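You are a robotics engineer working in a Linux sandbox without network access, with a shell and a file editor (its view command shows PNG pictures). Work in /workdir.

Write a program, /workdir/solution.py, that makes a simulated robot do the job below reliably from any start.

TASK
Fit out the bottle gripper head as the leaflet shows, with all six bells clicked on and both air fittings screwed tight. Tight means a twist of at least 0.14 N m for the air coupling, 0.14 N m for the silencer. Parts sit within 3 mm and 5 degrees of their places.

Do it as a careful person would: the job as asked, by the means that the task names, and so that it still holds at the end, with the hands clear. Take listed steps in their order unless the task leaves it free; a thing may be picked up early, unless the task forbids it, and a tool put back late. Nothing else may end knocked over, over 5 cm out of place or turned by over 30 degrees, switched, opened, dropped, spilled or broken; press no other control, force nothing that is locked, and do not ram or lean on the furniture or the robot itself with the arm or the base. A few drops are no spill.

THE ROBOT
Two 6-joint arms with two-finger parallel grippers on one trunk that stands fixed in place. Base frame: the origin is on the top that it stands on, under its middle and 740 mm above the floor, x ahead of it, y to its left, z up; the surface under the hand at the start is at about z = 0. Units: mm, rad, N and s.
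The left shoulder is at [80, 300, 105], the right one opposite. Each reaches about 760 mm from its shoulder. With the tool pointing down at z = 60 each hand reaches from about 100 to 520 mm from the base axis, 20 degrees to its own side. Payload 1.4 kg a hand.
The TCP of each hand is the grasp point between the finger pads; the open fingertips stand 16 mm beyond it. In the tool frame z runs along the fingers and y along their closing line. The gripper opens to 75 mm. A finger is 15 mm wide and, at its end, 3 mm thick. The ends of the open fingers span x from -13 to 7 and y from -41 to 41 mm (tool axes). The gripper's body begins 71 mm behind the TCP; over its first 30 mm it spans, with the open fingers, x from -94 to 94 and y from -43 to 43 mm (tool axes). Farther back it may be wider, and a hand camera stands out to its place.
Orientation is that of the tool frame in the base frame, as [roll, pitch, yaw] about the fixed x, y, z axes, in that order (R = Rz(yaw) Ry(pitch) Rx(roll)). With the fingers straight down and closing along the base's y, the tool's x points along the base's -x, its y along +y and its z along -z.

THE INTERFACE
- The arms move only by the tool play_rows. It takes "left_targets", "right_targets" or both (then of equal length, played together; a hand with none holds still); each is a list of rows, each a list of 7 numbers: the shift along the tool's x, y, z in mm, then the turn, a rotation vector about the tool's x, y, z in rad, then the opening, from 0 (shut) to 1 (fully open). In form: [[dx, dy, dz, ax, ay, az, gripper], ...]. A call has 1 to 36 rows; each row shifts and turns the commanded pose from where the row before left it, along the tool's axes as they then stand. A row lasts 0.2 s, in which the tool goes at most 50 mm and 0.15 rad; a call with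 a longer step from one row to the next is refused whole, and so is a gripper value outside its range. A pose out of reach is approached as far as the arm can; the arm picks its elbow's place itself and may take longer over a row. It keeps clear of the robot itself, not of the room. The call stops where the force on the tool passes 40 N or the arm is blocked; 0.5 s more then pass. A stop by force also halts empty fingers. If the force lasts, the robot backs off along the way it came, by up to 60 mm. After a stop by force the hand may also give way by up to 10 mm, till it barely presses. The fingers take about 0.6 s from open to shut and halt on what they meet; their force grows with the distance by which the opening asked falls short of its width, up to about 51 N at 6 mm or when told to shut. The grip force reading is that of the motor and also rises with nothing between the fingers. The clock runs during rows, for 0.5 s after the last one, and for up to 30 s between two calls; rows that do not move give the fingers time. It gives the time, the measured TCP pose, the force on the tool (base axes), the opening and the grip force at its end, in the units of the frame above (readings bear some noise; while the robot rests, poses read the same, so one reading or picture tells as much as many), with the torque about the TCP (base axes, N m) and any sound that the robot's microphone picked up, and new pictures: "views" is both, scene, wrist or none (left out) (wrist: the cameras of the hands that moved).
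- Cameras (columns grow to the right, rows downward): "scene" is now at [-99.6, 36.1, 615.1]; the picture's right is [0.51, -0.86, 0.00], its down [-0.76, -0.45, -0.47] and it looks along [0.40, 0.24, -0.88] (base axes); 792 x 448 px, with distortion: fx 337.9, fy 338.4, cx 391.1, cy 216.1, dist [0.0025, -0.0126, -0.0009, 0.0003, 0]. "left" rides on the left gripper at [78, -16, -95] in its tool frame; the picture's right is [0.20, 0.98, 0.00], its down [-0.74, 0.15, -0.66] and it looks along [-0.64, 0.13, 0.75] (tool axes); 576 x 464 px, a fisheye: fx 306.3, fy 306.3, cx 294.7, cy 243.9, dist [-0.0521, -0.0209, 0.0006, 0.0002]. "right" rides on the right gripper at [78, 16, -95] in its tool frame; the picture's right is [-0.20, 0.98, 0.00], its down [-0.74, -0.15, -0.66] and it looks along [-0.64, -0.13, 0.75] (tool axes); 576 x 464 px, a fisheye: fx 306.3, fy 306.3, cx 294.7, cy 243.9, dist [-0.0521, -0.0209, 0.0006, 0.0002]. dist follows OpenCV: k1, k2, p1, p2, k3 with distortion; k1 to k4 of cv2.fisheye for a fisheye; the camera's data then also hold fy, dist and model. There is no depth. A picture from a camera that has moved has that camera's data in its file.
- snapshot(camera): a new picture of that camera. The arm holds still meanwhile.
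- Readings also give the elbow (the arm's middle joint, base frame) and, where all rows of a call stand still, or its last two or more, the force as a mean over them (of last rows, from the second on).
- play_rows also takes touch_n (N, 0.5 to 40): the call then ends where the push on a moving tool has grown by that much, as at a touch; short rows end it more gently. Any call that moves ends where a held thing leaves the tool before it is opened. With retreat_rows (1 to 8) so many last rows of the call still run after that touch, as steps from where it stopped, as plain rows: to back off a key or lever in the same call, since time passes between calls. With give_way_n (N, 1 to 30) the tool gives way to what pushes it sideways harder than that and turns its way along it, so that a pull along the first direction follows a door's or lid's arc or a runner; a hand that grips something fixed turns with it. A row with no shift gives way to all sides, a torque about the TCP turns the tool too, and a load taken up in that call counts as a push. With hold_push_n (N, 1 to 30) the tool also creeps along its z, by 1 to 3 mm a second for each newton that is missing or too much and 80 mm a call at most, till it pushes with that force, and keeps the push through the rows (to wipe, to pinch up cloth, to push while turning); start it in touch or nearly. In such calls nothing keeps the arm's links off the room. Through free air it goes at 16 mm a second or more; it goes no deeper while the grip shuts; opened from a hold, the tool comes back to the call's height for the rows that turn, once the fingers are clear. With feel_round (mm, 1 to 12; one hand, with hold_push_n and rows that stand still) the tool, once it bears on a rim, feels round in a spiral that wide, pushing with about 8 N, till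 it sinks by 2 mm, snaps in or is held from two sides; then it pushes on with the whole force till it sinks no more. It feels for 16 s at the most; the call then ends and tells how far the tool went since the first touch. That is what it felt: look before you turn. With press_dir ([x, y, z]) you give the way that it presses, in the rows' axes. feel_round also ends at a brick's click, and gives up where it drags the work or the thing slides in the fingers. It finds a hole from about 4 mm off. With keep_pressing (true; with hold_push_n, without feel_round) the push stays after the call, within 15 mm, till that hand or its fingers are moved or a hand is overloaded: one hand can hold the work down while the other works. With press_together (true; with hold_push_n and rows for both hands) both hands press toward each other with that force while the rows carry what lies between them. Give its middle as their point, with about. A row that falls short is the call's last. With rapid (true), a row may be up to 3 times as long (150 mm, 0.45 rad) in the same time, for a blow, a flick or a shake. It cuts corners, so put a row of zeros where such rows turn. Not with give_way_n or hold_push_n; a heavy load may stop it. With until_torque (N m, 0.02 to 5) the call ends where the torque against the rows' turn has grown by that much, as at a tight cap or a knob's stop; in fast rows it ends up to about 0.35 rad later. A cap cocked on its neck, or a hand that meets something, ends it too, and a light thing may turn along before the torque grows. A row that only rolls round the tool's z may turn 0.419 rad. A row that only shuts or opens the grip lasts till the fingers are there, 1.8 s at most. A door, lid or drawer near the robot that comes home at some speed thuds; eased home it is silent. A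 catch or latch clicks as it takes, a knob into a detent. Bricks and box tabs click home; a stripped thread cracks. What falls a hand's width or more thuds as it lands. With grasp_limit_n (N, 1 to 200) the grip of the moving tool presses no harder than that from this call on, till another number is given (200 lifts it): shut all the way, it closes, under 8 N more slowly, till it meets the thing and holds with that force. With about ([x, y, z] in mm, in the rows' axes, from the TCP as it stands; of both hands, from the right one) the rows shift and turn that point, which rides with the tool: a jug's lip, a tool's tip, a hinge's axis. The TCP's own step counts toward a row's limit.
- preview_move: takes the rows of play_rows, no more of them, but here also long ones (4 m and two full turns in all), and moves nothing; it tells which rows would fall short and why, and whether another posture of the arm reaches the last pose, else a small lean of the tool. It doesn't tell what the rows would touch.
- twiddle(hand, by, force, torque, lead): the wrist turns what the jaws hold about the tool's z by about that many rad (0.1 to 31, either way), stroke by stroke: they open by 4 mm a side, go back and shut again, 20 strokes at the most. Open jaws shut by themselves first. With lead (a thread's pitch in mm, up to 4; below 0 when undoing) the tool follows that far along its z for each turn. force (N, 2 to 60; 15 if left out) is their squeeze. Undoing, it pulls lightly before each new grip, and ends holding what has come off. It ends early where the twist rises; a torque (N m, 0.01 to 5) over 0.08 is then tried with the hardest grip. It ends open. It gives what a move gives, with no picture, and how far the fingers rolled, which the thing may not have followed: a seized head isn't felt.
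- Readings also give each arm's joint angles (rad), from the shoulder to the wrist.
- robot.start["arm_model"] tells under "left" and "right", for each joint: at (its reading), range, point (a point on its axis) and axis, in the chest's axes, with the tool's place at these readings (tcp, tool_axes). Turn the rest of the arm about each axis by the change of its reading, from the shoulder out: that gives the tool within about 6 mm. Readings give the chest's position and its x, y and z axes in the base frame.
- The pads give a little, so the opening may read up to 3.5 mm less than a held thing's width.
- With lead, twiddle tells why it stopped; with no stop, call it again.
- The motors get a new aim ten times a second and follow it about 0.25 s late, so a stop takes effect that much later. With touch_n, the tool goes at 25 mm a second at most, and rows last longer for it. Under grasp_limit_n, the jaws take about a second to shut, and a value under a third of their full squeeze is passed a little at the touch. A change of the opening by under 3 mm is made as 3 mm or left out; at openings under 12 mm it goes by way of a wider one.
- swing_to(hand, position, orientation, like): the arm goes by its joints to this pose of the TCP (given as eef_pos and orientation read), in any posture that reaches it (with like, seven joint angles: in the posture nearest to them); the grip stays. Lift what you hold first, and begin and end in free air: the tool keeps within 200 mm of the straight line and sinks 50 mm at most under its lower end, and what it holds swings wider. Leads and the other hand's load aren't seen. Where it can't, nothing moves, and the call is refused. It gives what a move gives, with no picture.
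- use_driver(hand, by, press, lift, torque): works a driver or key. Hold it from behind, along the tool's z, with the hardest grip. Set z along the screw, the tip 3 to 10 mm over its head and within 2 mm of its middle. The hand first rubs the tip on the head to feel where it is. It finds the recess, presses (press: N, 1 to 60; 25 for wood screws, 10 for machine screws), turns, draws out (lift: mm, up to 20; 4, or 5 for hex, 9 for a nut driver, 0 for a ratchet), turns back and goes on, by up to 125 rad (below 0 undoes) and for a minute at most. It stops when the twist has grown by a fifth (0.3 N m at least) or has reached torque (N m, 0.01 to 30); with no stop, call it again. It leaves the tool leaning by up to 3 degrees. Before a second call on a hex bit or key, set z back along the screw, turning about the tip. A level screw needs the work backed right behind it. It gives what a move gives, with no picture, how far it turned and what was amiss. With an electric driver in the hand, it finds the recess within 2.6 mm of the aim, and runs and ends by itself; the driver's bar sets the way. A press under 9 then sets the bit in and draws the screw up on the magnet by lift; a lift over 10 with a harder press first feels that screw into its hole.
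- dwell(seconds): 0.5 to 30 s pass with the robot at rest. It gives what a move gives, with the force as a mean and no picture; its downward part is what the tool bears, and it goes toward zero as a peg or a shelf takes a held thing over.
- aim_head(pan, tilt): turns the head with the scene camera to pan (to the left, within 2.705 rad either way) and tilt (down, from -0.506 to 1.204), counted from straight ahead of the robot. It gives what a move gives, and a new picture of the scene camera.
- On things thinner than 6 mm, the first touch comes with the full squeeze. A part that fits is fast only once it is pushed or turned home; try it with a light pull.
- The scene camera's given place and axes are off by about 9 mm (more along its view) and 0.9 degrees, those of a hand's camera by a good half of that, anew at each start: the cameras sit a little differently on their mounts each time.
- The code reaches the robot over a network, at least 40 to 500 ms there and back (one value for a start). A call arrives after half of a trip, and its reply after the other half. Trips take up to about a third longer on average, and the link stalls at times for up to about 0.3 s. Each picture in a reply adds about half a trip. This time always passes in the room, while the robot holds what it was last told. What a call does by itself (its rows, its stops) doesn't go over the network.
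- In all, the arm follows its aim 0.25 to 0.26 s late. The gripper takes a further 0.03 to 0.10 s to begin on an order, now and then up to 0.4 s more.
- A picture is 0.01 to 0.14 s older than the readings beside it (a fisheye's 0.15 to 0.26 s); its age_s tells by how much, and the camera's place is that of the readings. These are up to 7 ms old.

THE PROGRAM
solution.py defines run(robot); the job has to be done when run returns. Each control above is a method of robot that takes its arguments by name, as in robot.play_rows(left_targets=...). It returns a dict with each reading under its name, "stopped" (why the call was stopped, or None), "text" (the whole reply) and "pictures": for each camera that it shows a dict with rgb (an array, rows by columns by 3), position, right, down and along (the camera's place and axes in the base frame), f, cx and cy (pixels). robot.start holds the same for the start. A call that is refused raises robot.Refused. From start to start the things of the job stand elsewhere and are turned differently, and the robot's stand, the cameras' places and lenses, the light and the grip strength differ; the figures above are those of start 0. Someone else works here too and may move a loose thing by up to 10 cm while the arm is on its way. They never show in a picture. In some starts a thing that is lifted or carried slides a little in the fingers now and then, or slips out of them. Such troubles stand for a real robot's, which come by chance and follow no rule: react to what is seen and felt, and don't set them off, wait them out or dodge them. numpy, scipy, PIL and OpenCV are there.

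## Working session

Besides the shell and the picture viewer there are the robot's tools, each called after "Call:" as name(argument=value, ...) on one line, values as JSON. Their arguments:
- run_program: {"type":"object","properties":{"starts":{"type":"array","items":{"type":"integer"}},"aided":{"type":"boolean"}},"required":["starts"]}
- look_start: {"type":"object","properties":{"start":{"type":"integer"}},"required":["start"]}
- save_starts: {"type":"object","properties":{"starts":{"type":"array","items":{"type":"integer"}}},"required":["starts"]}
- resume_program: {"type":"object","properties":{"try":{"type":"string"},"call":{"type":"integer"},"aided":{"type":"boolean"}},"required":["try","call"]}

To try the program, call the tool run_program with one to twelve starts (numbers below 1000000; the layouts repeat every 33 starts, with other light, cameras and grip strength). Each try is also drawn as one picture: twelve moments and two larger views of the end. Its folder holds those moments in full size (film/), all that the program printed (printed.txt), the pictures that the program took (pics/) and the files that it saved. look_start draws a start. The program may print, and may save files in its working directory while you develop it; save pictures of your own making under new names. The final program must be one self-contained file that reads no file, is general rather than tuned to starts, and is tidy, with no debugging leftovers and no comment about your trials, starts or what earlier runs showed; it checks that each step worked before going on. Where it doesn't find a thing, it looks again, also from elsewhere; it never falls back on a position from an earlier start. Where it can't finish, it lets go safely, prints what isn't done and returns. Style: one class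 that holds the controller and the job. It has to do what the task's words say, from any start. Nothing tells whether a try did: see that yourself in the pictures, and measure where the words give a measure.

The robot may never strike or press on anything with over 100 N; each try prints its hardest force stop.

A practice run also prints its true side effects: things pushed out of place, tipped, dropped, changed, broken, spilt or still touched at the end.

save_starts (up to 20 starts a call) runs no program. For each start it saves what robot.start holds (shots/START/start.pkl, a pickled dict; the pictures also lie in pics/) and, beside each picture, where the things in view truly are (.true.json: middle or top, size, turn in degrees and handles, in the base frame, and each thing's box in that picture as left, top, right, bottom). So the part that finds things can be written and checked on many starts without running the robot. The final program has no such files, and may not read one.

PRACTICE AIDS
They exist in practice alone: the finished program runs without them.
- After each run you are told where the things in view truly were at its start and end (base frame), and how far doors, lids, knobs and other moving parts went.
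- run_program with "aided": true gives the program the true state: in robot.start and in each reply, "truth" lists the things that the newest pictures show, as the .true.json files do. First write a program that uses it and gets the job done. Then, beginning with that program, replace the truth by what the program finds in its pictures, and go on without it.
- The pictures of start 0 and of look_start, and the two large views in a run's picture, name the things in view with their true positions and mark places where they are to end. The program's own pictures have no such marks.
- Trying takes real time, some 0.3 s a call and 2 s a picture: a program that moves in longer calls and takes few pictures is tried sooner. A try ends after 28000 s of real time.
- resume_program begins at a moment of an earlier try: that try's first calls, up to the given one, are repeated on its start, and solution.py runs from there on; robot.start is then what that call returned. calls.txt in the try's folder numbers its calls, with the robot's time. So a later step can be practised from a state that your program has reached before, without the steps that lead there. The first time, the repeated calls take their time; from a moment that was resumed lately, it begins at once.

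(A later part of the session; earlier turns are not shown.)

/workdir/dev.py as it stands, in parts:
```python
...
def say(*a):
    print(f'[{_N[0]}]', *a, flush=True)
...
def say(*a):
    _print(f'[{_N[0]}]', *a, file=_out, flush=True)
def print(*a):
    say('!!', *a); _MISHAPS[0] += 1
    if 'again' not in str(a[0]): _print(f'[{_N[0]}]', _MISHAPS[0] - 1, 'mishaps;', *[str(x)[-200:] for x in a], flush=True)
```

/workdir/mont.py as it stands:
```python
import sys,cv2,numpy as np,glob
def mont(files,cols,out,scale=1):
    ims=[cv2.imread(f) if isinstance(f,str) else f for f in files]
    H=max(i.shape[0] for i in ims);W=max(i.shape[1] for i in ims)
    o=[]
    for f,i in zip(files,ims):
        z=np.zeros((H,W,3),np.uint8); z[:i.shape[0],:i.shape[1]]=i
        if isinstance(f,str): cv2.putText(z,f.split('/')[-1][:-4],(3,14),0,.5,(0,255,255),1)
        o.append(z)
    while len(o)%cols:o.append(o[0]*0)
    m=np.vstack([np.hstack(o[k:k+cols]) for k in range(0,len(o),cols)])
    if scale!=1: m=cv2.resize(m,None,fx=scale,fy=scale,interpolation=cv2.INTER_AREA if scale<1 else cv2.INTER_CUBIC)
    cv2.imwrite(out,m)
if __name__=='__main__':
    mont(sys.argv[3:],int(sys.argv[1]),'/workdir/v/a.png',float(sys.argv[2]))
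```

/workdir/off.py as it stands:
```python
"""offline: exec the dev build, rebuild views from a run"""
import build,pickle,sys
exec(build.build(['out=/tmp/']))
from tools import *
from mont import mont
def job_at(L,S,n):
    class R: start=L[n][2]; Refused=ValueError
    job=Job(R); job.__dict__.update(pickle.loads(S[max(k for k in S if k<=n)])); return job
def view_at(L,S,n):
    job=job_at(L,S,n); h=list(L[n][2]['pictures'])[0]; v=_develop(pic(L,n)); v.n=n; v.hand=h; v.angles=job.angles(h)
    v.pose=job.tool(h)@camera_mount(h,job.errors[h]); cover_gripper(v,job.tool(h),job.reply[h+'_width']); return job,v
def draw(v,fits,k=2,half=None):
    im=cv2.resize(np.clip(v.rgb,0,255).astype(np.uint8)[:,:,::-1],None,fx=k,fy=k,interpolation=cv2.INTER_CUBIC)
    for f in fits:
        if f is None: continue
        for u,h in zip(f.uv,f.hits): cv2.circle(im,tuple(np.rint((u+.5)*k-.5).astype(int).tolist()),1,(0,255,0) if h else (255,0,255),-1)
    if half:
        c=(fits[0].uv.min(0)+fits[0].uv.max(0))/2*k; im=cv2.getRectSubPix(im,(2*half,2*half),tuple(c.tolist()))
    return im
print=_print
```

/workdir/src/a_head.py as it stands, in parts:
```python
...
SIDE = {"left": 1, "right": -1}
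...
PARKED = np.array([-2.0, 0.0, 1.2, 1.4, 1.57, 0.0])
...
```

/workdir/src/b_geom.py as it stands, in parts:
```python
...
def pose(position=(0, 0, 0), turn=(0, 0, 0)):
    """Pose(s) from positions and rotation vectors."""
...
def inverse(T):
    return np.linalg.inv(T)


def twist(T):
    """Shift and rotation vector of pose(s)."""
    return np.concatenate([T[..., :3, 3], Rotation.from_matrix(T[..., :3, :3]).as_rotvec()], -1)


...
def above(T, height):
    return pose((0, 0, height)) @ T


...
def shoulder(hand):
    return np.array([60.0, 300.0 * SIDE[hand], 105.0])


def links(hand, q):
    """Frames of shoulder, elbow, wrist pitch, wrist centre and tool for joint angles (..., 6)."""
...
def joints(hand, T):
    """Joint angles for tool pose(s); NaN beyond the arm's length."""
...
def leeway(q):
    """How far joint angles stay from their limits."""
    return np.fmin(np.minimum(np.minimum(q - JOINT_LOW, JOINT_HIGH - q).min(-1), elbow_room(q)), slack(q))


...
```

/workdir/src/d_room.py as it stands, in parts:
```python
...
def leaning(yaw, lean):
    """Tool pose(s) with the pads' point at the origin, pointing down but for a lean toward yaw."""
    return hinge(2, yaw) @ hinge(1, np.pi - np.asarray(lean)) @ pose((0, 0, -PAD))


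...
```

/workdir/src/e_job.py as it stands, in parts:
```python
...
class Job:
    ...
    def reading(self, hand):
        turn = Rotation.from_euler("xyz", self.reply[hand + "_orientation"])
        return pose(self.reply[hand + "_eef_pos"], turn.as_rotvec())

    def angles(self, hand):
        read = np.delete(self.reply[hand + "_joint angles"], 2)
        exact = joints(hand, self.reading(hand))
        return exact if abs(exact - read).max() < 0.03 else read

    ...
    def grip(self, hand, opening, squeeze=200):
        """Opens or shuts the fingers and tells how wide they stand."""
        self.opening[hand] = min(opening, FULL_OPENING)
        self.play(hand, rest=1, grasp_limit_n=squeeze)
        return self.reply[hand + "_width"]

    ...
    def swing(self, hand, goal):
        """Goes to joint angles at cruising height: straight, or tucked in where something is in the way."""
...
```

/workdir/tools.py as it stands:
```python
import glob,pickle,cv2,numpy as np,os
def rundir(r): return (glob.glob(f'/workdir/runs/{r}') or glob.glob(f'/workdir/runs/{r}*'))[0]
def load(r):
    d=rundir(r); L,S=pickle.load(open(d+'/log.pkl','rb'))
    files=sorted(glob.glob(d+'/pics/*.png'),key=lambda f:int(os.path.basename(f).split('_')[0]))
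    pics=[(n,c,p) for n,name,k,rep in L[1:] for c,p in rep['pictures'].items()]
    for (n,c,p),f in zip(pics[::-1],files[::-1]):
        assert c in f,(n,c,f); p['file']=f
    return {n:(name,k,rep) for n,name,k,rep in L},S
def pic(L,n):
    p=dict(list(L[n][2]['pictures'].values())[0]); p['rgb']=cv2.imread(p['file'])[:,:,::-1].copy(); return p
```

```bash
cd /workdir && cat src/b_geom.py; cat x8.py; cat build.py
```

```text
# ---------------------------------------------------------------- poses and kinematics


def pose(position=(0, 0, 0), turn=(0, 0, 0)):
    """Pose(s) from positions and rotation vectors."""
    position, turn = np.broadcast_arrays(np.asarray(position, float), np.asarray(turn, float))
    T = np.zeros(position.shape[:-1] + (4, 4))
    T[..., :3, :3] = Rotation.from_rotvec(np.array(turn)).as_matrix()
    T[..., :3, 3], T[..., 3, 3] = position, 1
    return T


def hinge(axis, angle, position=(0, 0, 0)):
    """Pose(s) turned about the x, y or z axis (0, 1, 2)."""
    i, j = (axis + 1) % 3, (axis + 2) % 3
    T = np.zeros(np.shape(angle) + (4, 4))
    T[..., i, i] = T[..., j, j] = np.cos(angle)
    T[..., j, i], T[..., i, j] = np.sin(angle), -np.sin(angle)
    T[..., axis, axis], T[..., 3, 3], T[..., :3, 3] = 1, 1, position
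    return T


def inverse(T):
    return np.linalg.inv(T)


def twist(T):
    """Shift and rotation vector of pose(s)."""
    return np.concatenate([T[..., :3, 3], Rotation.from_matrix(T[..., :3, :3]).as_rotvec()], -1)


def untwist(x):
    return pose(x[..., :3], x[..., 3:])


def carry(T, points):
    return np.asarray(points) @ np.swapaxes(T[..., :3, :3], -1, -2) + (T[:3, 3] if T.ndim == 2 else T[:, None, :3, 3])


def unit(v):
    return v / (np.linalg.norm(v, axis=-1, keepdims=True) + 1e-12)


def spread(shift, degrees):
    """Covariance of a twist."""
    return np.diag(np.r_[np.broadcast_to(shift, 3), np.radians(np.broadcast_to(degrees, 3))] ** 2)


def seen_from(T, covariance):
    """The covariance of a twist in the frame T, in the frame that T is given in."""
    R = T[:3, :3]
    A = np.block([[R, np.cross(T[:3, 3], R.T).T], [np.zeros((3, 3)), R]])
    return A @ covariance @ A.T


def above(T, height):
    return pose((0, 0, height)) @ T


def righted(T):
    """The pose with its z axis tipped upright the shortest way."""
    axis = unit(np.cross(T[:3, 2], (0, 0, 1)))
    return pose(T[:3, 3], axis * np.arccos(np.clip(T[2, 2], -1, 1))) @ pose(-T[:3, 3]) @ T


def shoulder(hand):
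    return np.array([60.0, 300.0 * SIDE[hand], 105.0])


def links(hand, q):
    """Frames of shoulder, elbow, wrist pitch, wrist centre and tool for joint angles (..., 6)."""
    s = SIDE[hand]
    upper = hinge(2, -s * q[..., 0], shoulder(hand)) @ hinge(1, q[..., 1], (20, 0, 0))
    fore = upper @ hinge(1, q[..., 2], (0, 0, 264))
    pitch = fore @ hinge(1, q[..., 3], (-60, 0, 245))
    wrist = pitch @ hinge(0, s * (np.pi / 2 - q[..., 4]), (0, 0, 74))
    return upper, fore, pitch, wrist, wrist @ hinge(2, -s * q[..., 5]) @ hinge(2, 0, (44, 0, 166.3))


def joints(hand, T):
    """Joint angles for tool pose(s); NaN beyond the arm's length."""
    s = SIDE[hand]
    w = (T @ [-44, 0, -166.3, 1])[..., :3] - shoulder(hand)
    yaw = np.arctan2(w[..., 1], w[..., 0])
    A = hinge(2, -yaw) @ T
    swing = -np.arcsin(np.clip(A[..., 1, 2], -1, 1))
    pitch = np.arctan2(A[..., 0, 2], A[..., 2, 2]) % (2 * np.pi)
    C = hinge(0, -swing) @ hinge(1, -pitch) @ A
    r = np.hypot(w[..., 0], w[..., 1]) - 20 - 74 * np.sin(pitch)
    z = w[..., 2] - 74 * np.cos(pitch)
    fore = np.hypot(245, 60)
    cosine = (r * r + z * z - 264 ** 2 - fore ** 2) / (2 * 264 * fore)
    bend = np.arccos(np.where(abs(cosine) < 1, cosine, np.nan))
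    lift = np.arctan2(r, z) - np.arctan2(fore * np.sin(bend), 264 + fore * np.cos(bend))
    elbow = bend + np.arctan2(60, 245)
    return np.stack([-s * yaw, lift, elbow, pitch - lift - elbow, np.pi / 2 - s * swing,
                     -s * np.arctan2(C[..., 1, 0], C[..., 0, 0])], -1)


def slack(q):
    """How far the arm is from being stretched out; 150 mm count as a radian."""
    return np.nan_to_num((515 - 516 * np.cos(np.maximum(q[..., 2] - 0.24, 0) / 2)) / 150, nan=-1.0)


def elbow_room(q):
    """How far the arm is from folding its camera onto its upper arm, counted likewise."""
    upper, *_, tool = links("left", q)
    camera = (tool @ [80, -16, -130, 1] - upper[..., 3])[..., :3]
    return (np.linalg.norm(np.cross(camera, upper[..., :3, 2]), axis=-1) - 66) / 150


def leeway(q):
    """How far joint angles stay from their limits."""
    return np.fmin(np.minimum(np.minimum(q - JOINT_LOW, JOINT_HIGH - q).min(-1), elbow_room(q)), slack(q))


def sagging(hand, q, errors):
    """True less read joint angles: zero errors and the sag under the arm's own weight."""
    upper, fore, pitch, wrist, tool = links(hand, q)
    at = [T[..., :3, 3] for T in (upper, fore, pitch, wrist)]
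    axes = [upper[..., :3, 1]] * 3 + [-SIDE[hand] * wrist[..., :3, 0]]
    centres = [(at[0] + at[1]) / 2, (at[1] + at[2]) / 2, 0.3 * at[2] + 0.7 * at[3], at[3] + 54 * tool[..., :3, 2]]
    weights = [12.7, 9.8, 4.4, 9.8]
    offset = np.zeros(np.shape(q)) + errors[:6]
    for j in range(4):
        lever = sum(w * (c - at[j]) for w, c in zip(weights[j:], centres[j:])) / 1000
        offset[..., j + 1] += errors[18 + j] * (lever[..., 0] * axes[j][..., 1] - lever[..., 1] * axes[j][..., 0])
    return offset


def footing(hand, errors):
    """How the arm's base truly stands."""
    return pose(shoulder(hand) + errors[6:9], errors[9:12]) @ pose(-shoulder(hand))


def true_tool(hand, q, errors):
    return footing(hand, errors) @ links(hand, q + sagging(hand, q, errors))[-1]


def camera_mount(hand, errors):
    s = SIDE[hand]
    down, along = unit(np.array([-0.7385, 0.1528 * s, -0.6567])), unit(np.array([-0.643, 0.1333 * s, 0.7542]))
    right = unit(np.cross(down, along))
    T = pose(np.array([78, -16 * s, -95]) + errors[12:15], errors[15:18])
    T[:3, :3] = T[:3, :3] @ np.column_stack([right, np.cross(along, right), along])
    return T



def experiment(job):
    for job.working in SIDE: job.swing(job.working, PARKED)
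    out=[]; rnd=np.random.default_rng(int(abs(job.reply['head pan, tilt'][0])*1000))
    for hand in SIDE:
        for q0 in (0.6, 1.3, 2.3):
            job.working=hand
            job.swing(hand, np.array([q0,-0.3,1.3,1.4,1.57,0.0]))
            n=0
            while n<130:
                p=np.array([rnd.uniform(-200,260),rnd.uniform(-250,420)*SIDE[hand],rnd.uniform(10,110)])
                bearing=np.arctan2(*(p-shoulder(hand))[1::-1])
                T=pose(p)@leaning(bearing+rnd.uniform(-1.6,1.6),rnd.uniform(-0.5,0.9))
                q=joints(hand,T)
                if not leeway(q)>0.03 or abs(q[0]-q0)>0.5: continue
                a=job.angles(hand); top=joints(hand,above(T,110))
                if not leeway(top)>0.03: top=(a+q)/2
                qs=np.vstack([np.linspace(a,top,7)[1:],np.linspace(top,q,13)[1:]])
                path=[job.reading(hand),*links(hand,qs)[-1]]
                rows=[[*twist(inverse(A)@B).tolist(),0.6] for A,B in zip(path,path[1:])]
                r=job.robot.r.preview_move(**{hand+'_targets':rows}); n+=1
                out.append((hand,qs,{k:v for k,v in r.items() if k!='pictures'}))
                if len(out)<4: say(out[-1][2])
        job.swing(hand,PARKED)
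    _pk.dump(out,open('prev.pkl','wb'))
"""build.py [final] [exp=file] [from=run:call]"""
import sys,glob,pickle,zlib,base64
def build(args):
    src=''.join(open(f).read() for f in sorted(glob.glob('/workdir/src/*.py')))
    if 'final' in args: return ''.join(l for l in src.splitlines(True) if not l.rstrip().endswith('#dev')).replace(', uv=uv, hits=hits','')
    o=dict(a.split('=') for a in args if '=' in a); first,state=0,''
    if 'from' in o:
        r,c=o['from'].split(':'); first=int(c); S=pickle.load(open(glob.glob(f'/workdir/runs/{r}*/log.pkl')[0],'rb'))[1]
        if first not in S: print(sorted(S))
        state=base64.b64encode(zlib.compress(S[first])).decode()
    src+=f'\n_FIRST={first}\n_STATE={state!r}\n_OUT={o.get("out","")!r}\n_CAP={o.get("cap",3000)}\n_MOST={o.get("most",25)}\n'+open('/workdir/dev.py').read()
    if 'exp' in o: src+=open('/workdir/'+o['exp']).read()
    return src
if __name__=='__main__':
    s=build(sys.argv[1:]); compile(s,'solution.py','exec'); open('/workdir/solution.py','w').write(s)
```

```bash
cd /workdir && cat u3.py | head -40; ls runs | grep -v '^02[0-9]' | tail -30 | tr '\n' ' '; find runs -name prev.pkl; cat dev.py
```

```text
exec(open('off.py').read())
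import re
out=pickle.load(open('runs/019_start5/prev.pkl','rb'))+pickle.load(open('runs/019_start8/prev.pkl','rb'))
good=[];bad=[];import collections;why=collections.Counter()
for h,qs,r in out:
    m=re.search(r'short: row (\d+).*?\(row \d+: (.*?); short by ([\d.]+) mm and ([\d.]+)',r['text'])
    if not m: good+=list(qs); continue
    k=int(m[1])-1; good+=list(qs[:k]); why[m[2]]+=1
    if 'body' in m[2]: bad.append(qs[k])
print(why); good=np.array(good);bad=np.array(bad); print(len(good),len(bad))
pickle.dump((good,bad),open('selfcol.pkl','wb'))
h='left'
def moving(q):
    up,fo,pi,wr,to=links(h,q); P={}
    for t in (0,.25,.5,.75,1): P['fore%.2f'%t]=(fo[:,:3,3]*(1-t)+pi[:,:3,3]*t)
    for x in (-55,-28,0,28): 
        for z in (-37,0,40): P[f'wr{x},{z}']=(wr@[x,0,z,1])[:,:3]
    for x in (-80,-44,0,40,80):
        for y in (-30,0,30):
            for z in (-130,-100,-80,-40,0): P[f'to{x},{y},{z}']=(to@[x,y,z,1])[:,:3]
    return P,up,fo
def seg(p,a,b):
    a=np.asarray(a,float);b=np.asarray(b,float);d=b-a;t=(((p-a)*d).sum(-1)/(d*d).sum(-1)).clip(0,1);return np.linalg.norm(p-a-t[...,None]*d,axis=-1)
ou,of,op,ow,ot=links('right',PARKED)
def feats(q):
    P,up,fo=moving(q);F={}
    fixed={'mast0':((0,0,0),(0,0,70)),'mast1':((0,0,0),(0,0,130)),'mast2':((0,0,110),(-160,0,560)),'own':((60,300,0),(60,300,105)),'own2':((60,300,0),(60,300,60)),'upper':(up[:,:3,3],fo[:,:3,3]),'oth':((60,-300,0),(60,-300,105)),'othup':(ou[:3,3],of[:3,3]),'othfo':(of[:3,3],op[:3,3])}
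    for k,p in P.items():
        for n,(a,b) in fixed.items():
            if n=='upper' and k in('fore0.00','fore0.25'): continue
            F[k,n]=seg(p,a,b)
    F['q2','']=-q[:,2]*100
    return F
G,B=feats(good),feats(bad); left=np.ones(len(bad),bool)
for it in range(16):
    k=max(G,key=lambda k:(left&(B[k]<np.sort(G[k])[5])).sum()); th=np.sort(G[k])[5]; c=left&(B[k]<th)
    print(k,round(th,1),c.sum(),bad[c].mean(0).round(2)); left&=~c
print(left.sum())
015_start22 015_start27 015_start28 015_start29 015_start31 015_start32 015_start7 016_start0 016_start3 016_start4 016_start5 016_start6 016_start8 017_start5 017_start6 017_start8 018_start0 018_start1 018_start12 018_start19 018_start2 018_start21 018_start22 018_start27 018_start5 018_start6 018_start7 018_start8 019_start5 019_start8 runs/019_start5/prev.pkl
runs/019_start8/prev.pkl


# ================= development hooks =================
import pickle as _pk, time as _tm, base64 as _b64, zlib as _zl, os as _os, traceback as _tb
np.set_printoptions(precision=2, suppress=True, linewidth=190)
class _Cap(BaseException): pass
_LOG = []
_N = [_FIRST]
_VIEW = [None]
_FITS = []
_MISHAPS = [0]
def say(*a):
    print(f'[{_N[0]}]', *a, flush=True)
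def _flush():
    v = _VIEW[0]
    if v is not None and _FITS:
        im = cv2.resize(np.clip(v.rgb, 0, 255).astype(np.uint8)[:, :, ::-1], None, fx=2, fy=2, interpolation=cv2.INTER_CUBIC)
        for uv, hits, score in _FITS:
            if score < .45: continue
            for u, h in zip(uv, hits):
                cv2.circle(im, tuple(np.rint((u + .5) * 2 - .5).astype(int).tolist()), 1, (0, 255, 0) if h else (255, 0, 255), -1)
            cv2.putText(im, '%.2f' % score, tuple((uv.mean(0) * 2).astype(int).tolist()), 0, .5, (255, 255, 0), 1)
        cv2.imwrite(f'{_OUT}fit{v.n:04d}.jpg', im, [1, 80])
    _FITS.clear()
_develop = develop
def develop(p):
    _flush(); v = _develop(p); v.n = _N[0]; _VIEW[0] = v; return v
_locate = locate
def locate(view, *a):
    f = _locate(view, *a)
    if f is not None: _FITS.append((f.uv, f.hits, f.score))
    return f
class Spy:
    def __init__(s, r): s.r = r; s.start = r.start; s.Refused = r.Refused; s.keep('start', {}, r.start)
    def keep(s, name, k, rep):
        d = {a: b for a, b in rep.items() if a != 'pictures'}
        d['pictures'] = {c: {a: b for a, b in p.items() if a != 'rgb'} for c, p in (rep.get('pictures') or {}).items()}
        _LOG.append((_N[0], name, k, d))
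    def __getattr__(s, name):
        def f(**k):
            _N[0] += 1
            if _LOG[-1][3]['time'] > _CAP or _MISHAPS[0] > _MOST: raise _Cap('cap')
            rep = getattr(s.r, name)(**k); s.keep(name, k, rep)
            if rep.get('stopped') and 'changed by as much' not in rep['stopped']: say('stopped:', rep['stopped'][:150])
            if rep.get('heard') and rep['heard']!='snap': say('heard:', rep['heard'])
            return rep
        return f
_STATES = {}
def checkpoint(job):
    _STATES[_N[0]] = _pk.dumps({k: v for k, v in job.__dict__.items() if k not in ('robot', 'reply')})
def run(robot):
    job = Job(Spy(robot)); t = _tm.process_time(); t0 = _tm.time()
    if _STATE: job.__dict__.update(_pk.loads(_zl.decompress(_b64.b64decode(_STATE)))); Job.find_workplace = lambda s: None
    try:
        (globals().get('experiment') or Job.work)(job)
    except BaseException:
        print(_tb.format_exc())
    finally:
        _flush()
        _pk.dump((_LOG, _STATES), open(_OUT + 'log.pkl', 'wb'))
        say('cpu %.0f wall %.0f sim %.0f' % (_tm.process_time() - t, _tm.time() - t0, job.reply['time']))
def things(job):
    for k in PART: say(k,[(*t.pose[:3,3].round().astype(int).tolist(),int(np.degrees(tilt(t.pose))),int(t.distance)) for t in job.things if t.kind==k])
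def arms(job,h):
    e=job.errors[h]; s=np.sqrt(np.diag(job.doubt[h])); k=np.r_[[57.3]*6,1,1,1,[57.3]*3,1,1,1,[57.3]*7]
    say(h,e*k,'\n   +-',s*k)
def rep(job,h,T,tag=''):
    r=job.reply; t=job.tool(h)
    say('  ',tag,'off',(t[:3,3]-T[:3,3]).round(1),np.degrees(twist(t@inverse(T))[3:]).round(1),'F',r[h+'_wrist_force'],'Mz',r[h+'_torque'][2],'w',r[h+'_width'],r[h+'_finger_force'],r.get('heard') or '','T' if r['stopped'] else '')
_out = open(_OUT + 'say.txt', 'w')
_print = print
def say(*a):
    _print(f'[{_N[0]}]', *a, file=_out, flush=True)
def print(*a):
    say('!!', *a); _MISHAPS[0] += 1
    if 'again' not in str(a[0]): _print(f'[{_N[0]}]', _MISHAPS[0] - 1, 'mishaps;', *[str(x)[-200:] for x in a], flush=True)
```

```bash
cd /workdir && python3 - <<'E'
import pickle,numpy as np
L,S=pickle.load(open('runs/027_start106/log.pkl','rb'))
k=0
for n,name,kw,r in L:
    if 'would meet' in r.get('text',''):
        h='left' if 'left_targets' in kw else 'right'
        print(n,h,np.round(r[h+'_eef_pos']),np.round(r[h+'_orientation'],2),r[h+'_width'], [l for l in r['text'].split('\n') if 'would meet' in l][0][:300])
E
grep -n 'bell' runs/027_start106/say.txt | head -40
```

```text
457 right [ 25. 173.  75.] [ 3.05 -0.23  2.88] 71.3 right hand out of reach, approached as far as the arm can: row 3 (row 3: the arm would meet the robot's body; short by 3.0 mm and 0.0 rad)
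468 right [ 26. 172.  72.] [-3.04  0.56 -0.23] 71.0 right hand out of reach, approached as far as the arm can: row 1 (row 1: the arm would meet the robot's body; short by 11.0 mm and 0.017 rad)
482 left [ 54. 169.  76.] [-3.14 -0.07  2.37] 70.8 left hand out of reach, approached as far as the arm can: row 2 (row 2: the arm would meet the robot's body; short by 11.0 mm and 0.0 rad)
495 left [ 56. 170.  76.] [3.13 0.1  2.37] 70.5 left hand out of reach, approached as far as the arm can: row 4 (row 4: the arm would meet the robot's body; short by 4.0 mm and 0.0 rad)
577 right [ 24. 176.  83.] [ 3.04 -0.04  2.86] 70.5 right hand out of reach, approached as far as the arm can: row 3 (row 3: the arm would meet the robot's body; short by 4.0 mm and 0.0 rad)
611 left [ 57. 164.  76.] [-3.14 -0.27  2.38] 70.8 left hand out of reach, approached as far as the arm can: row 2 (row 2: the arm would meet the robot's body; short by 11.0 mm and 0.0 rad)
638 left [ 62. 171.  74.] [-3.07  0.16  0.55] 70.8 left hand out of reach, approached as far as the arm can: row 5 (row 5: the arm would meet the robot's body; short by 12.0 mm and 0.0 rad)
665 left [ 53. 166.  77.] [ 3.12 -0.06  2.9 ] 70.8 left hand out of reach, approached as far as the arm can: row 5 (row 5: the arm would meet the robot's body; short by 12.0 mm and 0.017 rad)
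693 left [ 58. 171.  77.] [3.12 0.29 2.37] 70.8 left hand out of reach, approached as far as the arm can: row 4 (row 4: the arm would meet the robot's body; short by 7.0 mm and 0.0 rad)
722 right [ 29. 168.  72.] [-3.04  0.91 -0.72] 71.3 right hand out of reach, approached as far as the arm can: row 1 (row 1: the arm would meet the robot's body; short by 6.0 mm and 0.0 rad)
751 left [ 57. 167.  76.] [3.11 0.12 2.89] 71.3 left hand out of reach, approached as far as the arm can: row 4 (row 4: the arm would meet the robot's body; short by 15.0 mm and 0.017 rad)
3:[5] bell [(271, 19, -1, 0, 706), (188, 187, 0, 0, 698), (129, -35, 0, 0, 648), (44, 144, 0, 0, 646), (-83, -65, 0, 0, 618), (345, 59, -1, 0, 748)]
138:[339] bell right cost -10.6 [271.  17.   1.] 0 -> [ 41.26 -82.52   0.  ] lean 9 w 53.0 t 615.0
154:[363] bell right cost -9.7 [345.  57.   0.] 0 -> [41.26  0.    0.  ] lean 9 w 53.0 t 652.9
169:[400] bell left cost -9.8 [130. -34.   1.] 0 -> [-41.26  82.52   0.  ] lean 29 w 53.0 t 741.3
193:[425] bell left cost -9.0 [187. 185.   1.] 0 -> [41.26 82.52  0.  ] lean 29 w 53.0 t 783.0
209:[452] bell right cost 5.1 [ 44. 144.   0.] 0 -> [-41.26 -82.52   0.  ] lean 11 w 53.0 t 832.5
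213:[463] bell right cost 7.6 [ 44. 144.   1.] 0 -> [-41.26 -82.52   0.  ] lean 29 w 53.0 t 856.5
217:[478] bell left cost 8.4 [ 46. 148.  -0.] 0 -> [180.  51.  44.] lean 0 w 53.0 t 896.6
221:[490] bell left cost 12.3 [ 47. 144.   1.] 0 -> [161.  70.  44.] lean 9 w 53.0 t 921.7
225:[505] bell right cost 13.9 [-82. -62.  -1.] 0 -> [ 379. -393.   42.] lean 35 w 53.0 t 960.2
232:[522] search [ 220. -394.   20.] 2.0 {'bell': 1}
233:[523] search [ 221. -443.   20.] 2.0 {'bell': 1}
234:[525] search [ 643. -612.   20.] 0.5 {'bell': 1}
235:[527] search [1011. -336.   20.] 0.5 {'bell': 1}
236:[527] search [-58. 123.  20.] 0.5 {'bell': 1}
237:[528] search [ 592. -414.   20.] 0.5 {'bell': 1}
238:[530] search [ 939. -460.   20.] 0.5 {'bell': 1}
239:[530] search [ 985. -212.   20.] 0.5 {'bell': 1}
240:[530] search [ 841. -560.   20.] 0.5 {'bell': 1}
241:[532] search [ 620. -785.   20.] 0.5 {'bell': 1}
242:[534] search [211. 448.  20.] 0.5 {'bell': 1}
243:[537] search [-230.   -3.   20.] 0.5 {'bell': 1}
244:[539] search [810. -41.  20.] 0.5 {'bell': 1}
245:[540] search [810. -41.  20.] 0.5 {'bell': 1}
246:[544] search [1085. -310.   20.] 0.5 {'bell': 1}
247:[544] search [ 937. -361.   20.] 0.5 {'bell': 1}
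248:[544] search [ 743. -660.   20.] 0.5 {'bell': 1}
249:[546] search [137. 373.  20.] 0.5 {'bell': 1}
250:[549] search [1037. -409.   20.] 0.5 {'bell': 1}
251:[549] search [ 614. -241.   20.] 0.5 {'bell': 1}
252:[553] search [ 936. -262.   20.] 0.5 {'bell': 1}
253:[555] search [388. 128.  20.] 0.5 {'bell': 1}
254:[558] search [ 890. -510.   20.] 0.5 {'bell': 1}
255:[558] search [ 960. -138.   20.] 0.5 {'bell': 1}
256:[558] search [1035. -261.   20.] 0.5 {'bell': 1}
257:[558] search [ 365. -151.   70.] 0.5 {'bell': 1}
258:[561] search [ 15. 247.  20.] 0.5 {'bell': 1}
259:[563] search [ 888. -411.   20.] 0.5 {'bell': 1}
260:[565] search [637. -67.  20.] 0.5 {'bell': 1}
261:[567] search [ 424. -208.   70.] 0.5 {'bell': 1}
```

```bash
cd /workdir && cat > x15.py <<'E'


def experiment(job):
    for job.working in SIDE: job.swing(job.working, PARKED)
    out=[]; rnd=np.random.default_rng(int(abs(job.reply['head pan, tilt'][0])*1000))
    for hand in SIDE:
        job.working=hand
        for foot in (1,-1):
            c=np.array([60,300.*foot*SIDE[hand],0])
            T0=pose([120,130*foot*SIDE[hand],230])@leaning(-SIDE[hand]*1.2,0.2)
            job.swing(hand, joints(hand,T0))
            for opening in (71,20):
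                job.grip(hand,opening); n=0
                while n<(110 if opening>30 else 40):
                    r=rnd.uniform(70,230); a=rnd.uniform(-np.pi,np.pi)
                    p=c+[r*np.cos(a),r*np.sin(a),20]
                    if abs(p[1])>330: continue
                    bearing=np.arctan2(*(p-shoulder(hand))[1::-1])
                    T=pose(p)@leaning(bearing+rnd.uniform(-1.9,1.9),rnd.uniform(-0.5,0.8)*(rnd.random()<.5))
                    Ts=np.array([above(T,h) for h in np.arange(150,-1,-6)])
                    qs=joints(hand,Ts); ok=leeway(qs)>0.02
                    if not ok[-8:].all(): continue
                    qs=qs[max([-1,*np.flatnonzero(~ok)])+1:]
                    qs=np.vstack([np.linspace(job.angles(hand),qs[0],9)[1:-1],qs])
                    path=[job.reading(hand),*links(hand,qs)[-1]]
                    rows=[[*twist(inverse(A)@B).tolist(),opening/75] for A,B in zip(path,path[1:])]
                    r=job.robot.r.preview_move(**{hand+'_targets':rows}); n+=1
                    out.append((hand,foot,opening,qs,r['text']))
                    if len(out)<4: say(out[-1][-1])
        job.swing(hand,PARKED)
    _pk.dump(out,open('prev.pkl','wb'))
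E
python3 build.py exp=x15.py
```

```text
(no output)
```

Call:
run_program(starts=[7,8,5])

```text
start 7: the program ran to its end; ended at 29 s after 157 calls; force stops 0; side effects: none; picture: runs/028_start7/film.png
truly, at the start (base frame, mm): centring pin middle [680.0, -212.0, 18.0], turned 25.0 degrees; rubber sleeve middle [786.0, -412.0, 17.0], turned 66.0 degrees; centring pin middle [366.0, -328.0, 18.0], turned 107.0 degrees; rubber sleeve middle [532.0, -377.0, 17.0], turned -119.0 degrees; centring pin middle [283.0, -402.0, 18.0], turned 178.0 degrees; rubber sleeve middle [486.0, -490.0, 17.0], turned -32.0 degrees; centring pin middle [393.0, -494.0, 18.0], turned 112.0 degrees; rubber sleeve middle [626.0, -410.0, 17.0], turned 38.0 degrees; centring pin middle [452.0, -49.0, 18.0], turned 116.0 degrees; rubber sleeve middle [593.0, -101.0, 17.0], turned 136.0 degrees; centring pin middle [727.0, -151.0, 18.0], turned -163.0 degrees; rubber sleeve middle [585.0, -321.0, 17.0], turned 139.0 degrees; guide bell middle [129.0, -25.0, 25.0], turned -28.0 degrees; guide bell middle [270.0, 26.0, 25.0], turned -122.0 degrees; guide bell middle [47.0, 153.0, 25.0], turned -156.0 degrees; guide bell middle [-82.0, -52.0, 25.0], turned -73.0 degrees
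truly, at the end (base frame, mm): centring pin middle [680.0, -212.0, 18.0], turned 25.0 degrees; rubber sleeve middle [786.0, -412.0, 17.0], turned 66.0 degrees; centring pin middle [366.0, -328.0, 18.0], turned 107.0 degrees; rubber sleeve middle [532.0, -377.0, 17.0], turned -119.0 degrees; centring pin middle [283.0, -402.0, 18.0], turned 178.0 degrees; rubber sleeve middle [486.0, -490.0, 17.0], turned -32.0 degrees; centring pin middle [393.0, -494.0, 18.0], turned 112.0 degrees; rubber sleeve middle [626.0, -410.0, 17.0], turned 38.0 degrees; centring pin middle [452.0, -49.0, 18.0], turned 116.0 degrees; rubber sleeve middle [593.0, -101.0, 17.0], turned 136.0 degrees; centring pin middle [727.0, -151.0, 18.0], turned -163.0 degrees; rubber sleeve middle [585.0, -321.0, 17.0], turned 139.0 degrees; guide bell middle [129.0, -25.0, 25.0], turned -28.0 degrees; guide bell middle [270.0, 26.0, 25.0], turned -122.0 degrees; guide bell middle [47.0, 153.0, 25.0], turned -156.0 degrees; guide bell middle [-82.0, -52.0, 25.0], turned -73.0 degrees
  r = _umath_linalg.det(a, signature=signature)
    raise LinAlgError("SVD did not converge")
numpy.linalg.LinAlgError: SVD did not converge

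start 8: the program ran to its end; ended at 36 s after 157 calls; force stops 0; side effects: none; picture: runs/028_start8/film.png
truly, at the start (base frame, mm): centring pin middle [164.0, -174.0, 18.0], turned -31.0 degrees; rubber sleeve middle [462.0, 134.0, 17.0], turned 165.0 degrees; centring pin middle [127.0, -94.0, 18.0], turned -32.0 degrees; rubber sleeve middle [354.0, -35.0, 17.0], turned -64.0 degrees; centring pin middle [265.0, -47.0, 18.0], turned 90.0 degrees; rubber sleeve middle [274.0, 26.0, 17.0], turned 121.0 degrees; centring pin middle [391.0, 52.0, 18.0], turned -88.0 degrees; rubber sleeve middle [369.0, -209.0, 17.0], turned 54.0 degrees; centring pin middle [523.0, -224.0, 18.0], turned -82.0 degrees; rubber sleeve middle [480.0, 32.0, 17.0], turned 95.0 degrees; centring pin middle [596.0, -26.0, 18.0], turned -135.0 degrees; rubber sleeve middle [134.0, 101.0, 17.0], turned -79.0 degrees; guide bell middle [446.0, 463.0, 25.0], turned 43.0 degrees; guide bell middle [119.0, 646.0, 25.0], turned 111.0 degrees; guide bell middle [575.0, 590.0, 25.0], turned 102.0 degrees; guide bell middle [448.0, 313.0, 25.0], turned -23.0 degrees
truly, at the end (base frame, mm): centring pin middle [164.0, -174.0, 18.0], turned -31.0 degrees; rubber sleeve middle [462.0, 134.0, 17.0], turned 165.0 degrees; centring pin middle [127.0, -94.0, 18.0], turned -32.0 degrees; rubber sleeve middle [354.0, -35.0, 17.0], turned -64.0 degrees; centring pin middle [265.0, -47.0, 18.0], turned 90.0 degrees; rubber sleeve middle [274.0, 26.0, 17.0], turned 121.0 degrees; centring pin middle [391.0, 52.0, 18.0], turned -88.0 degrees; rubber sleeve middle [369.0, -209.0, 17.0], turned 54.0 degrees; centring pin middle [523.0, -224.0, 18.0], turned -82.0 degrees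; rubber sleeve middle [480.0, 32.0, 17.0], turned 95.0 degrees; centring pin middle [596.0, -26.0, 18.0], turned -135.0 degrees; rubber sleeve middle [134.0, 101.0, 17.0], turned -79.0 degrees; guide bell middle [446.0, 463.0, 25.0], turned 43.0 degrees; guide bell middle [393.0, 693.0, 25.0], turned 47.0 degrees; guide bell middle [119.0, 646.0, 25.0], turned 111.0 degrees; guide bell middle [575.0, 590.0, 25.0], turned 102.0 degrees
  r = _umath_linalg.det(a, signature=signature)
    raise LinAlgError("SVD did not converge")
numpy.linalg.LinAlgError: SVD did not converge

start 5: the program ran to its end; ended at 52 s after 157 calls; force stops 0; side effects: none; picture: runs/028_start5/film.png
truly, at the start (base frame, mm): centring pin middle [217.0, -167.0, 18.0], turned -124.0 degrees; rubber sleeve middle [171.0, 92.0, 17.0], turned -107.0 degrees; centring pin middle [457.0, -11.0, 18.0], turned 122.0 degrees; rubber sleeve middle [330.0, -441.0, 17.0], turned 121.0 degrees; centring pin middle [342.0, -328.0, 18.0], turned -24.0 degrees; rubber sleeve middle [654.0, -252.0, 17.0], turned -176.0 degrees; centring pin middle [354.0, -222.0, 18.0], turned -21.0 degrees; rubber sleeve middle [248.0, -249.0, 17.0], turned 153.0 degrees; centring pin middle [445.0, -307.0, 18.0], turned -124.0 degrees; rubber sleeve middle [478.0, -163.0, 17.0], turned -95.0 degrees; centring pin middle [364.0, -128.0, 18.0], turned -150.0 degrees; rubber sleeve middle [468.0, -389.0, 17.0], turned 96.0 degrees; guide bell middle [463.0, 381.0, 25.0], turned -48.0 degrees; guide bell middle [95.0, 112.0, 25.0], turned 81.0 degrees; guide bell middle [274.0, 424.0, 25.0], turned -103.0 degrees; guide bell middle [424.0, 118.0, 25.0], turned 129.0 degrees
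truly, at the end (base frame, mm): centring pin middle [217.0, -167.0, 18.0], turned -124.0 degrees; rubber sleeve middle [171.0, 92.0, 17.0], turned -107.0 degrees; centring pin middle [457.0, -11.0, 18.0], turned 122.0 degrees; rubber sleeve middle [330.0, -441.0, 17.0], turned 121.0 degrees; centring pin middle [342.0, -328.0, 18.0], turned -24.0 degrees; rubber sleeve middle [654.0, -252.0, 17.0], turned -176.0 degrees; centring pin middle [354.0, -222.0, 18.0], turned -21.0 degrees; rubber sleeve middle [248.0, -249.0, 17.0], turned 153.0 degrees; centring pin middle [445.0, -307.0, 18.0], turned -124.0 degrees; rubber sleeve middle [478.0, -163.0, 17.0], turned -95.0 degrees; centring pin middle [364.0, -128.0, 18.0], turned -150.0 degrees; rubber sleeve middle [468.0, -389.0, 17.0], turned 96.0 degrees; guide bell middle [463.0, 381.0, 25.0], turned -48.0 degrees; guide bell middle [95.0, 112.0, 25.0], turned 81.0 degrees; guide bell middle [274.0, 424.0, 25.0], turned -103.0 degrees; guide bell middle [424.0, 118.0, 25.0], turned 129.0 degrees
  r = _umath_linalg.det(a, signature=signature)
    raise LinAlgError("SVD did not converge")
numpy.linalg.LinAlgError: SVD did not converge
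```

```bash
cd /workdir && python3 - <<'E'
s=open('x15.py').read()
s=s.replace("T0=pose([120,130*foot*SIDE[hand],230])@leaning(-SIDE[hand]*1.2,0.2)","T0=pose([120,(130 if foot>0 else -90)*SIDE[hand],190])@leaning(-SIDE[hand]*1.3,0.2 if foot>0 else 0.5)")
s=s.replace("    _pk.dump(out,open('prev.pkl','wb'))\n","").replace("                    if len(out)<4","                    n%10 or _pk.dump(out,open('prev.pkl','wb'))\n                    if len(out)<4")
open('x15.py','w').write(s)
exec(open('off.py').read())
for hand in SIDE:
  for foot in (1,-1):
    T0=pose([120,(130 if foot>0 else -90)*SIDE[hand],190])@leaning(-SIDE[hand]*1.3,0.2 if foot>0 else 0.5)
    print(leeway(joints(hand,T0)))
E
python3 build.py exp=x15.py
```

```text
0.0551550091680697
0.4405238040408559
0.0551550091680697
0.4405238040408559
```

Call:
run_program(starts=[7,8,5], aided=true)

```text
start 7: the program ran to its end; ended at 88 s after 618 calls; force stops 0; side effects: none; picture: runs/029_start7/film.png
truly, at the start (base frame, mm): centring pin middle [680.0, -212.0, 18.0], turned 25.0 degrees; rubber sleeve middle [786.0, -412.0, 17.0], turned 66.0 degrees; centring pin middle [366.0, -328.0, 18.0], turned 107.0 degrees; rubber sleeve middle [532.0, -377.0, 17.0], turned -119.0 degrees; centring pin middle [283.0, -402.0, 18.0], turned 178.0 degrees; rubber sleeve middle [486.0, -490.0, 17.0], turned -32.0 degrees; centring pin middle [393.0, -494.0, 18.0], turned 112.0 degrees; rubber sleeve middle [626.0, -410.0, 17.0], turned 38.0 degrees; centring pin middle [452.0, -49.0, 18.0], turned 116.0 degrees; rubber sleeve middle [593.0, -101.0, 17.0], turned 136.0 degrees; centring pin middle [727.0, -151.0, 18.0], turned -163.0 degrees; rubber sleeve middle [585.0,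 -321.0, 17.0], turned 139.0 degrees; guide bell middle [129.0, -25.0, 25.0], turned -28.0 degrees; guide bell middle [270.0, 26.0, 25.0], turned -122.0 degrees; guide bell middle [47.0, 153.0, 25.0], turned -156.0 degrees; guide bell middle [-82.0, -52.0, 25.0], turned -73.0 degrees
truly, at the end (base frame, mm): centring pin middle [680.0, -212.0, 18.0], turned 25.0 degrees; rubber sleeve middle [786.0, -412.0, 17.0], turned 66.0 degrees; centring pin middle [366.0, -328.0, 18.0], turned 107.0 degrees; rubber sleeve middle [532.0, -377.0, 17.0], turned -119.0 degrees; centring pin middle [283.0, -402.0, 18.0], turned 178.0 degrees; rubber sleeve middle [486.0, -490.0, 17.0], turned -32.0 degrees; centring pin middle [393.0, -494.0, 18.0], turned 112.0 degrees; rubber sleeve middle [626.0, -410.0, 17.0], turned 38.0 degrees; centring pin middle [452.0, -49.0, 18.0], turned 116.0 degrees; rubber sleeve middle [593.0, -101.0, 17.0], turned 136.0 degrees; centring pin middle [727.0, -151.0, 18.0], turned -163.0 degrees; rubber sleeve middle [585.0, -321.0, 17.0], turned 139.0 degrees; guide bell middle [129.0, -25.0, 25.0], turned -28.0 degrees; guide bell middle [270.0, 26.0, 25.0], turned -122.0 degrees; guide bell middle [47.0, 153.0, 25.0], turned -156.0 degrees; guide bell middle [-82.0, -52.0, 25.0], turned -73.0 degrees

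start 8: the program ran to its end; ended at 113 s after 618 calls; force stops 0; side effects: none; picture: runs/029_start8/film.png
truly, at the start (base frame, mm): centring pin middle [164.0, -174.0, 18.0], turned -31.0 degrees; rubber sleeve middle [462.0, 134.0, 17.0], turned 165.0 degrees; centring pin middle [127.0, -94.0, 18.0], turned -32.0 degrees; rubber sleeve middle [354.0, -35.0, 17.0], turned -64.0 degrees; centring pin middle [265.0, -47.0, 18.0], turned 90.0 degrees; rubber sleeve middle [274.0, 26.0, 17.0], turned 121.0 degrees; centring pin middle [391.0, 52.0, 18.0], turned -88.0 degrees; rubber sleeve middle [369.0, -209.0, 17.0], turned 54.0 degrees; centring pin middle [523.0, -224.0, 18.0], turned -82.0 degrees; rubber sleeve middle [480.0, 32.0, 17.0], turned 95.0 degrees; centring pin middle [596.0, -26.0, 18.0], turned -135.0 degrees; rubber sleeve middle [134.0, 101.0, 17.0], turned -79.0 degrees; guide bell middle [446.0, 463.0, 25.0], turned 43.0 degrees; guide bell middle [119.0, 646.0, 25.0], turned 111.0 degrees; guide bell middle [575.0, 590.0, 25.0], turned 102.0 degrees; guide bell middle [448.0, 313.0, 25.0], turned -23.0 degrees
truly, at the end (base frame, mm): centring pin middle [164.0, -174.0, 18.0], turned -31.0 degrees; rubber sleeve middle [462.0, 134.0, 17.0], turned 165.0 degrees; centring pin middle [127.0, -94.0, 18.0], turned -32.0 degrees; rubber sleeve middle [354.0, -35.0, 17.0], turned -64.0 degrees; centring pin middle [265.0, -47.0, 18.0], turned 90.0 degrees; rubber sleeve middle [274.0, 26.0, 17.0], turned 121.0 degrees; centring pin middle [391.0, 52.0, 18.0], turned -88.0 degrees; rubber sleeve middle [369.0, -209.0, 17.0], turned 54.0 degrees; centring pin middle [523.0, -224.0, 18.0], turned -82.0 degrees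; rubber sleeve middle [480.0, 32.0, 17.0], turned 95.0 degrees; centring pin middle [596.0, -26.0, 18.0], turned -135.0 degrees; rubber sleeve middle [134.0, 101.0, 17.0], turned -79.0 degrees; guide bell middle [446.0, 463.0, 25.0], turned 43.0 degrees; guide bell middle [393.0, 693.0, 25.0], turned 47.0 degrees; guide bell middle [119.0, 646.0, 25.0], turned 111.0 degrees; guide bell middle [575.0, 590.0, 25.0], turned 102.0 degrees

start 5: the program ran to its end; ended at 179 s after 618 calls; force stops 0; side effects: none; picture: runs/029_start5/film.png
truly, at the start (base frame, mm): centring pin middle [217.0, -167.0, 18.0], turned -124.0 degrees; rubber sleeve middle [171.0, 92.0, 17.0], turned -107.0 degrees; centring pin middle [457.0, -11.0, 18.0], turned 122.0 degrees; rubber sleeve middle [330.0, -441.0, 17.0], turned 121.0 degrees; centring pin middle [342.0, -328.0, 18.0], turned -24.0 degrees; rubber sleeve middle [654.0, -252.0, 17.0], turned -176.0 degrees; centring pin middle [354.0, -222.0, 18.0], turned -21.0 degrees; rubber sleeve middle [248.0, -249.0, 17.0], turned 153.0 degrees; centring pin middle [445.0, -307.0, 18.0], turned -124.0 degrees; rubber sleeve middle [478.0, -163.0, 17.0], turned -95.0 degrees; centring pin middle [364.0, -128.0, 18.0], turned -150.0 degrees; rubber sleeve middle [468.0, -389.0, 17.0], turned 96.0 degrees; guide bell middle [463.0, 381.0, 25.0], turned -48.0 degrees; guide bell middle [95.0, 112.0, 25.0], turned 81.0 degrees; guide bell middle [274.0, 424.0, 25.0], turned -103.0 degrees; guide bell middle [424.0, 118.0, 25.0], turned 129.0 degrees
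truly, at the end (base frame, mm): centring pin middle [217.0, -167.0, 18.0], turned -124.0 degrees; rubber sleeve middle [171.0, 92.0, 17.0], turned -107.0 degrees; centring pin middle [457.0, -11.0, 18.0], turned 122.0 degrees; rubber sleeve middle [330.0, -441.0, 17.0], turned 121.0 degrees; centring pin middle [342.0, -328.0, 18.0], turned -24.0 degrees; rubber sleeve middle [654.0, -252.0, 17.0], turned -176.0 degrees; centring pin middle [354.0, -222.0, 18.0], turned -21.0 degrees; rubber sleeve middle [248.0, -249.0, 17.0], turned 153.0 degrees; centring pin middle [445.0, -307.0, 18.0], turned -124.0 degrees; rubber sleeve middle [478.0, -163.0, 17.0], turned -95.0 degrees; centring pin middle [364.0, -128.0, 18.0], turned -150.0 degrees; rubber sleeve middle [468.0, -389.0, 17.0], turned 96.0 degrees; guide bell middle [463.0, 381.0, 25.0], turned -48.0 degrees; guide bell middle [95.0, 112.0, 25.0], turned 81.0 degrees; guide bell middle [274.0, 424.0, 25.0], turned -103.0 degrees; guide bell middle [424.0, 118.0, 25.0], turned 129.0 degrees
```

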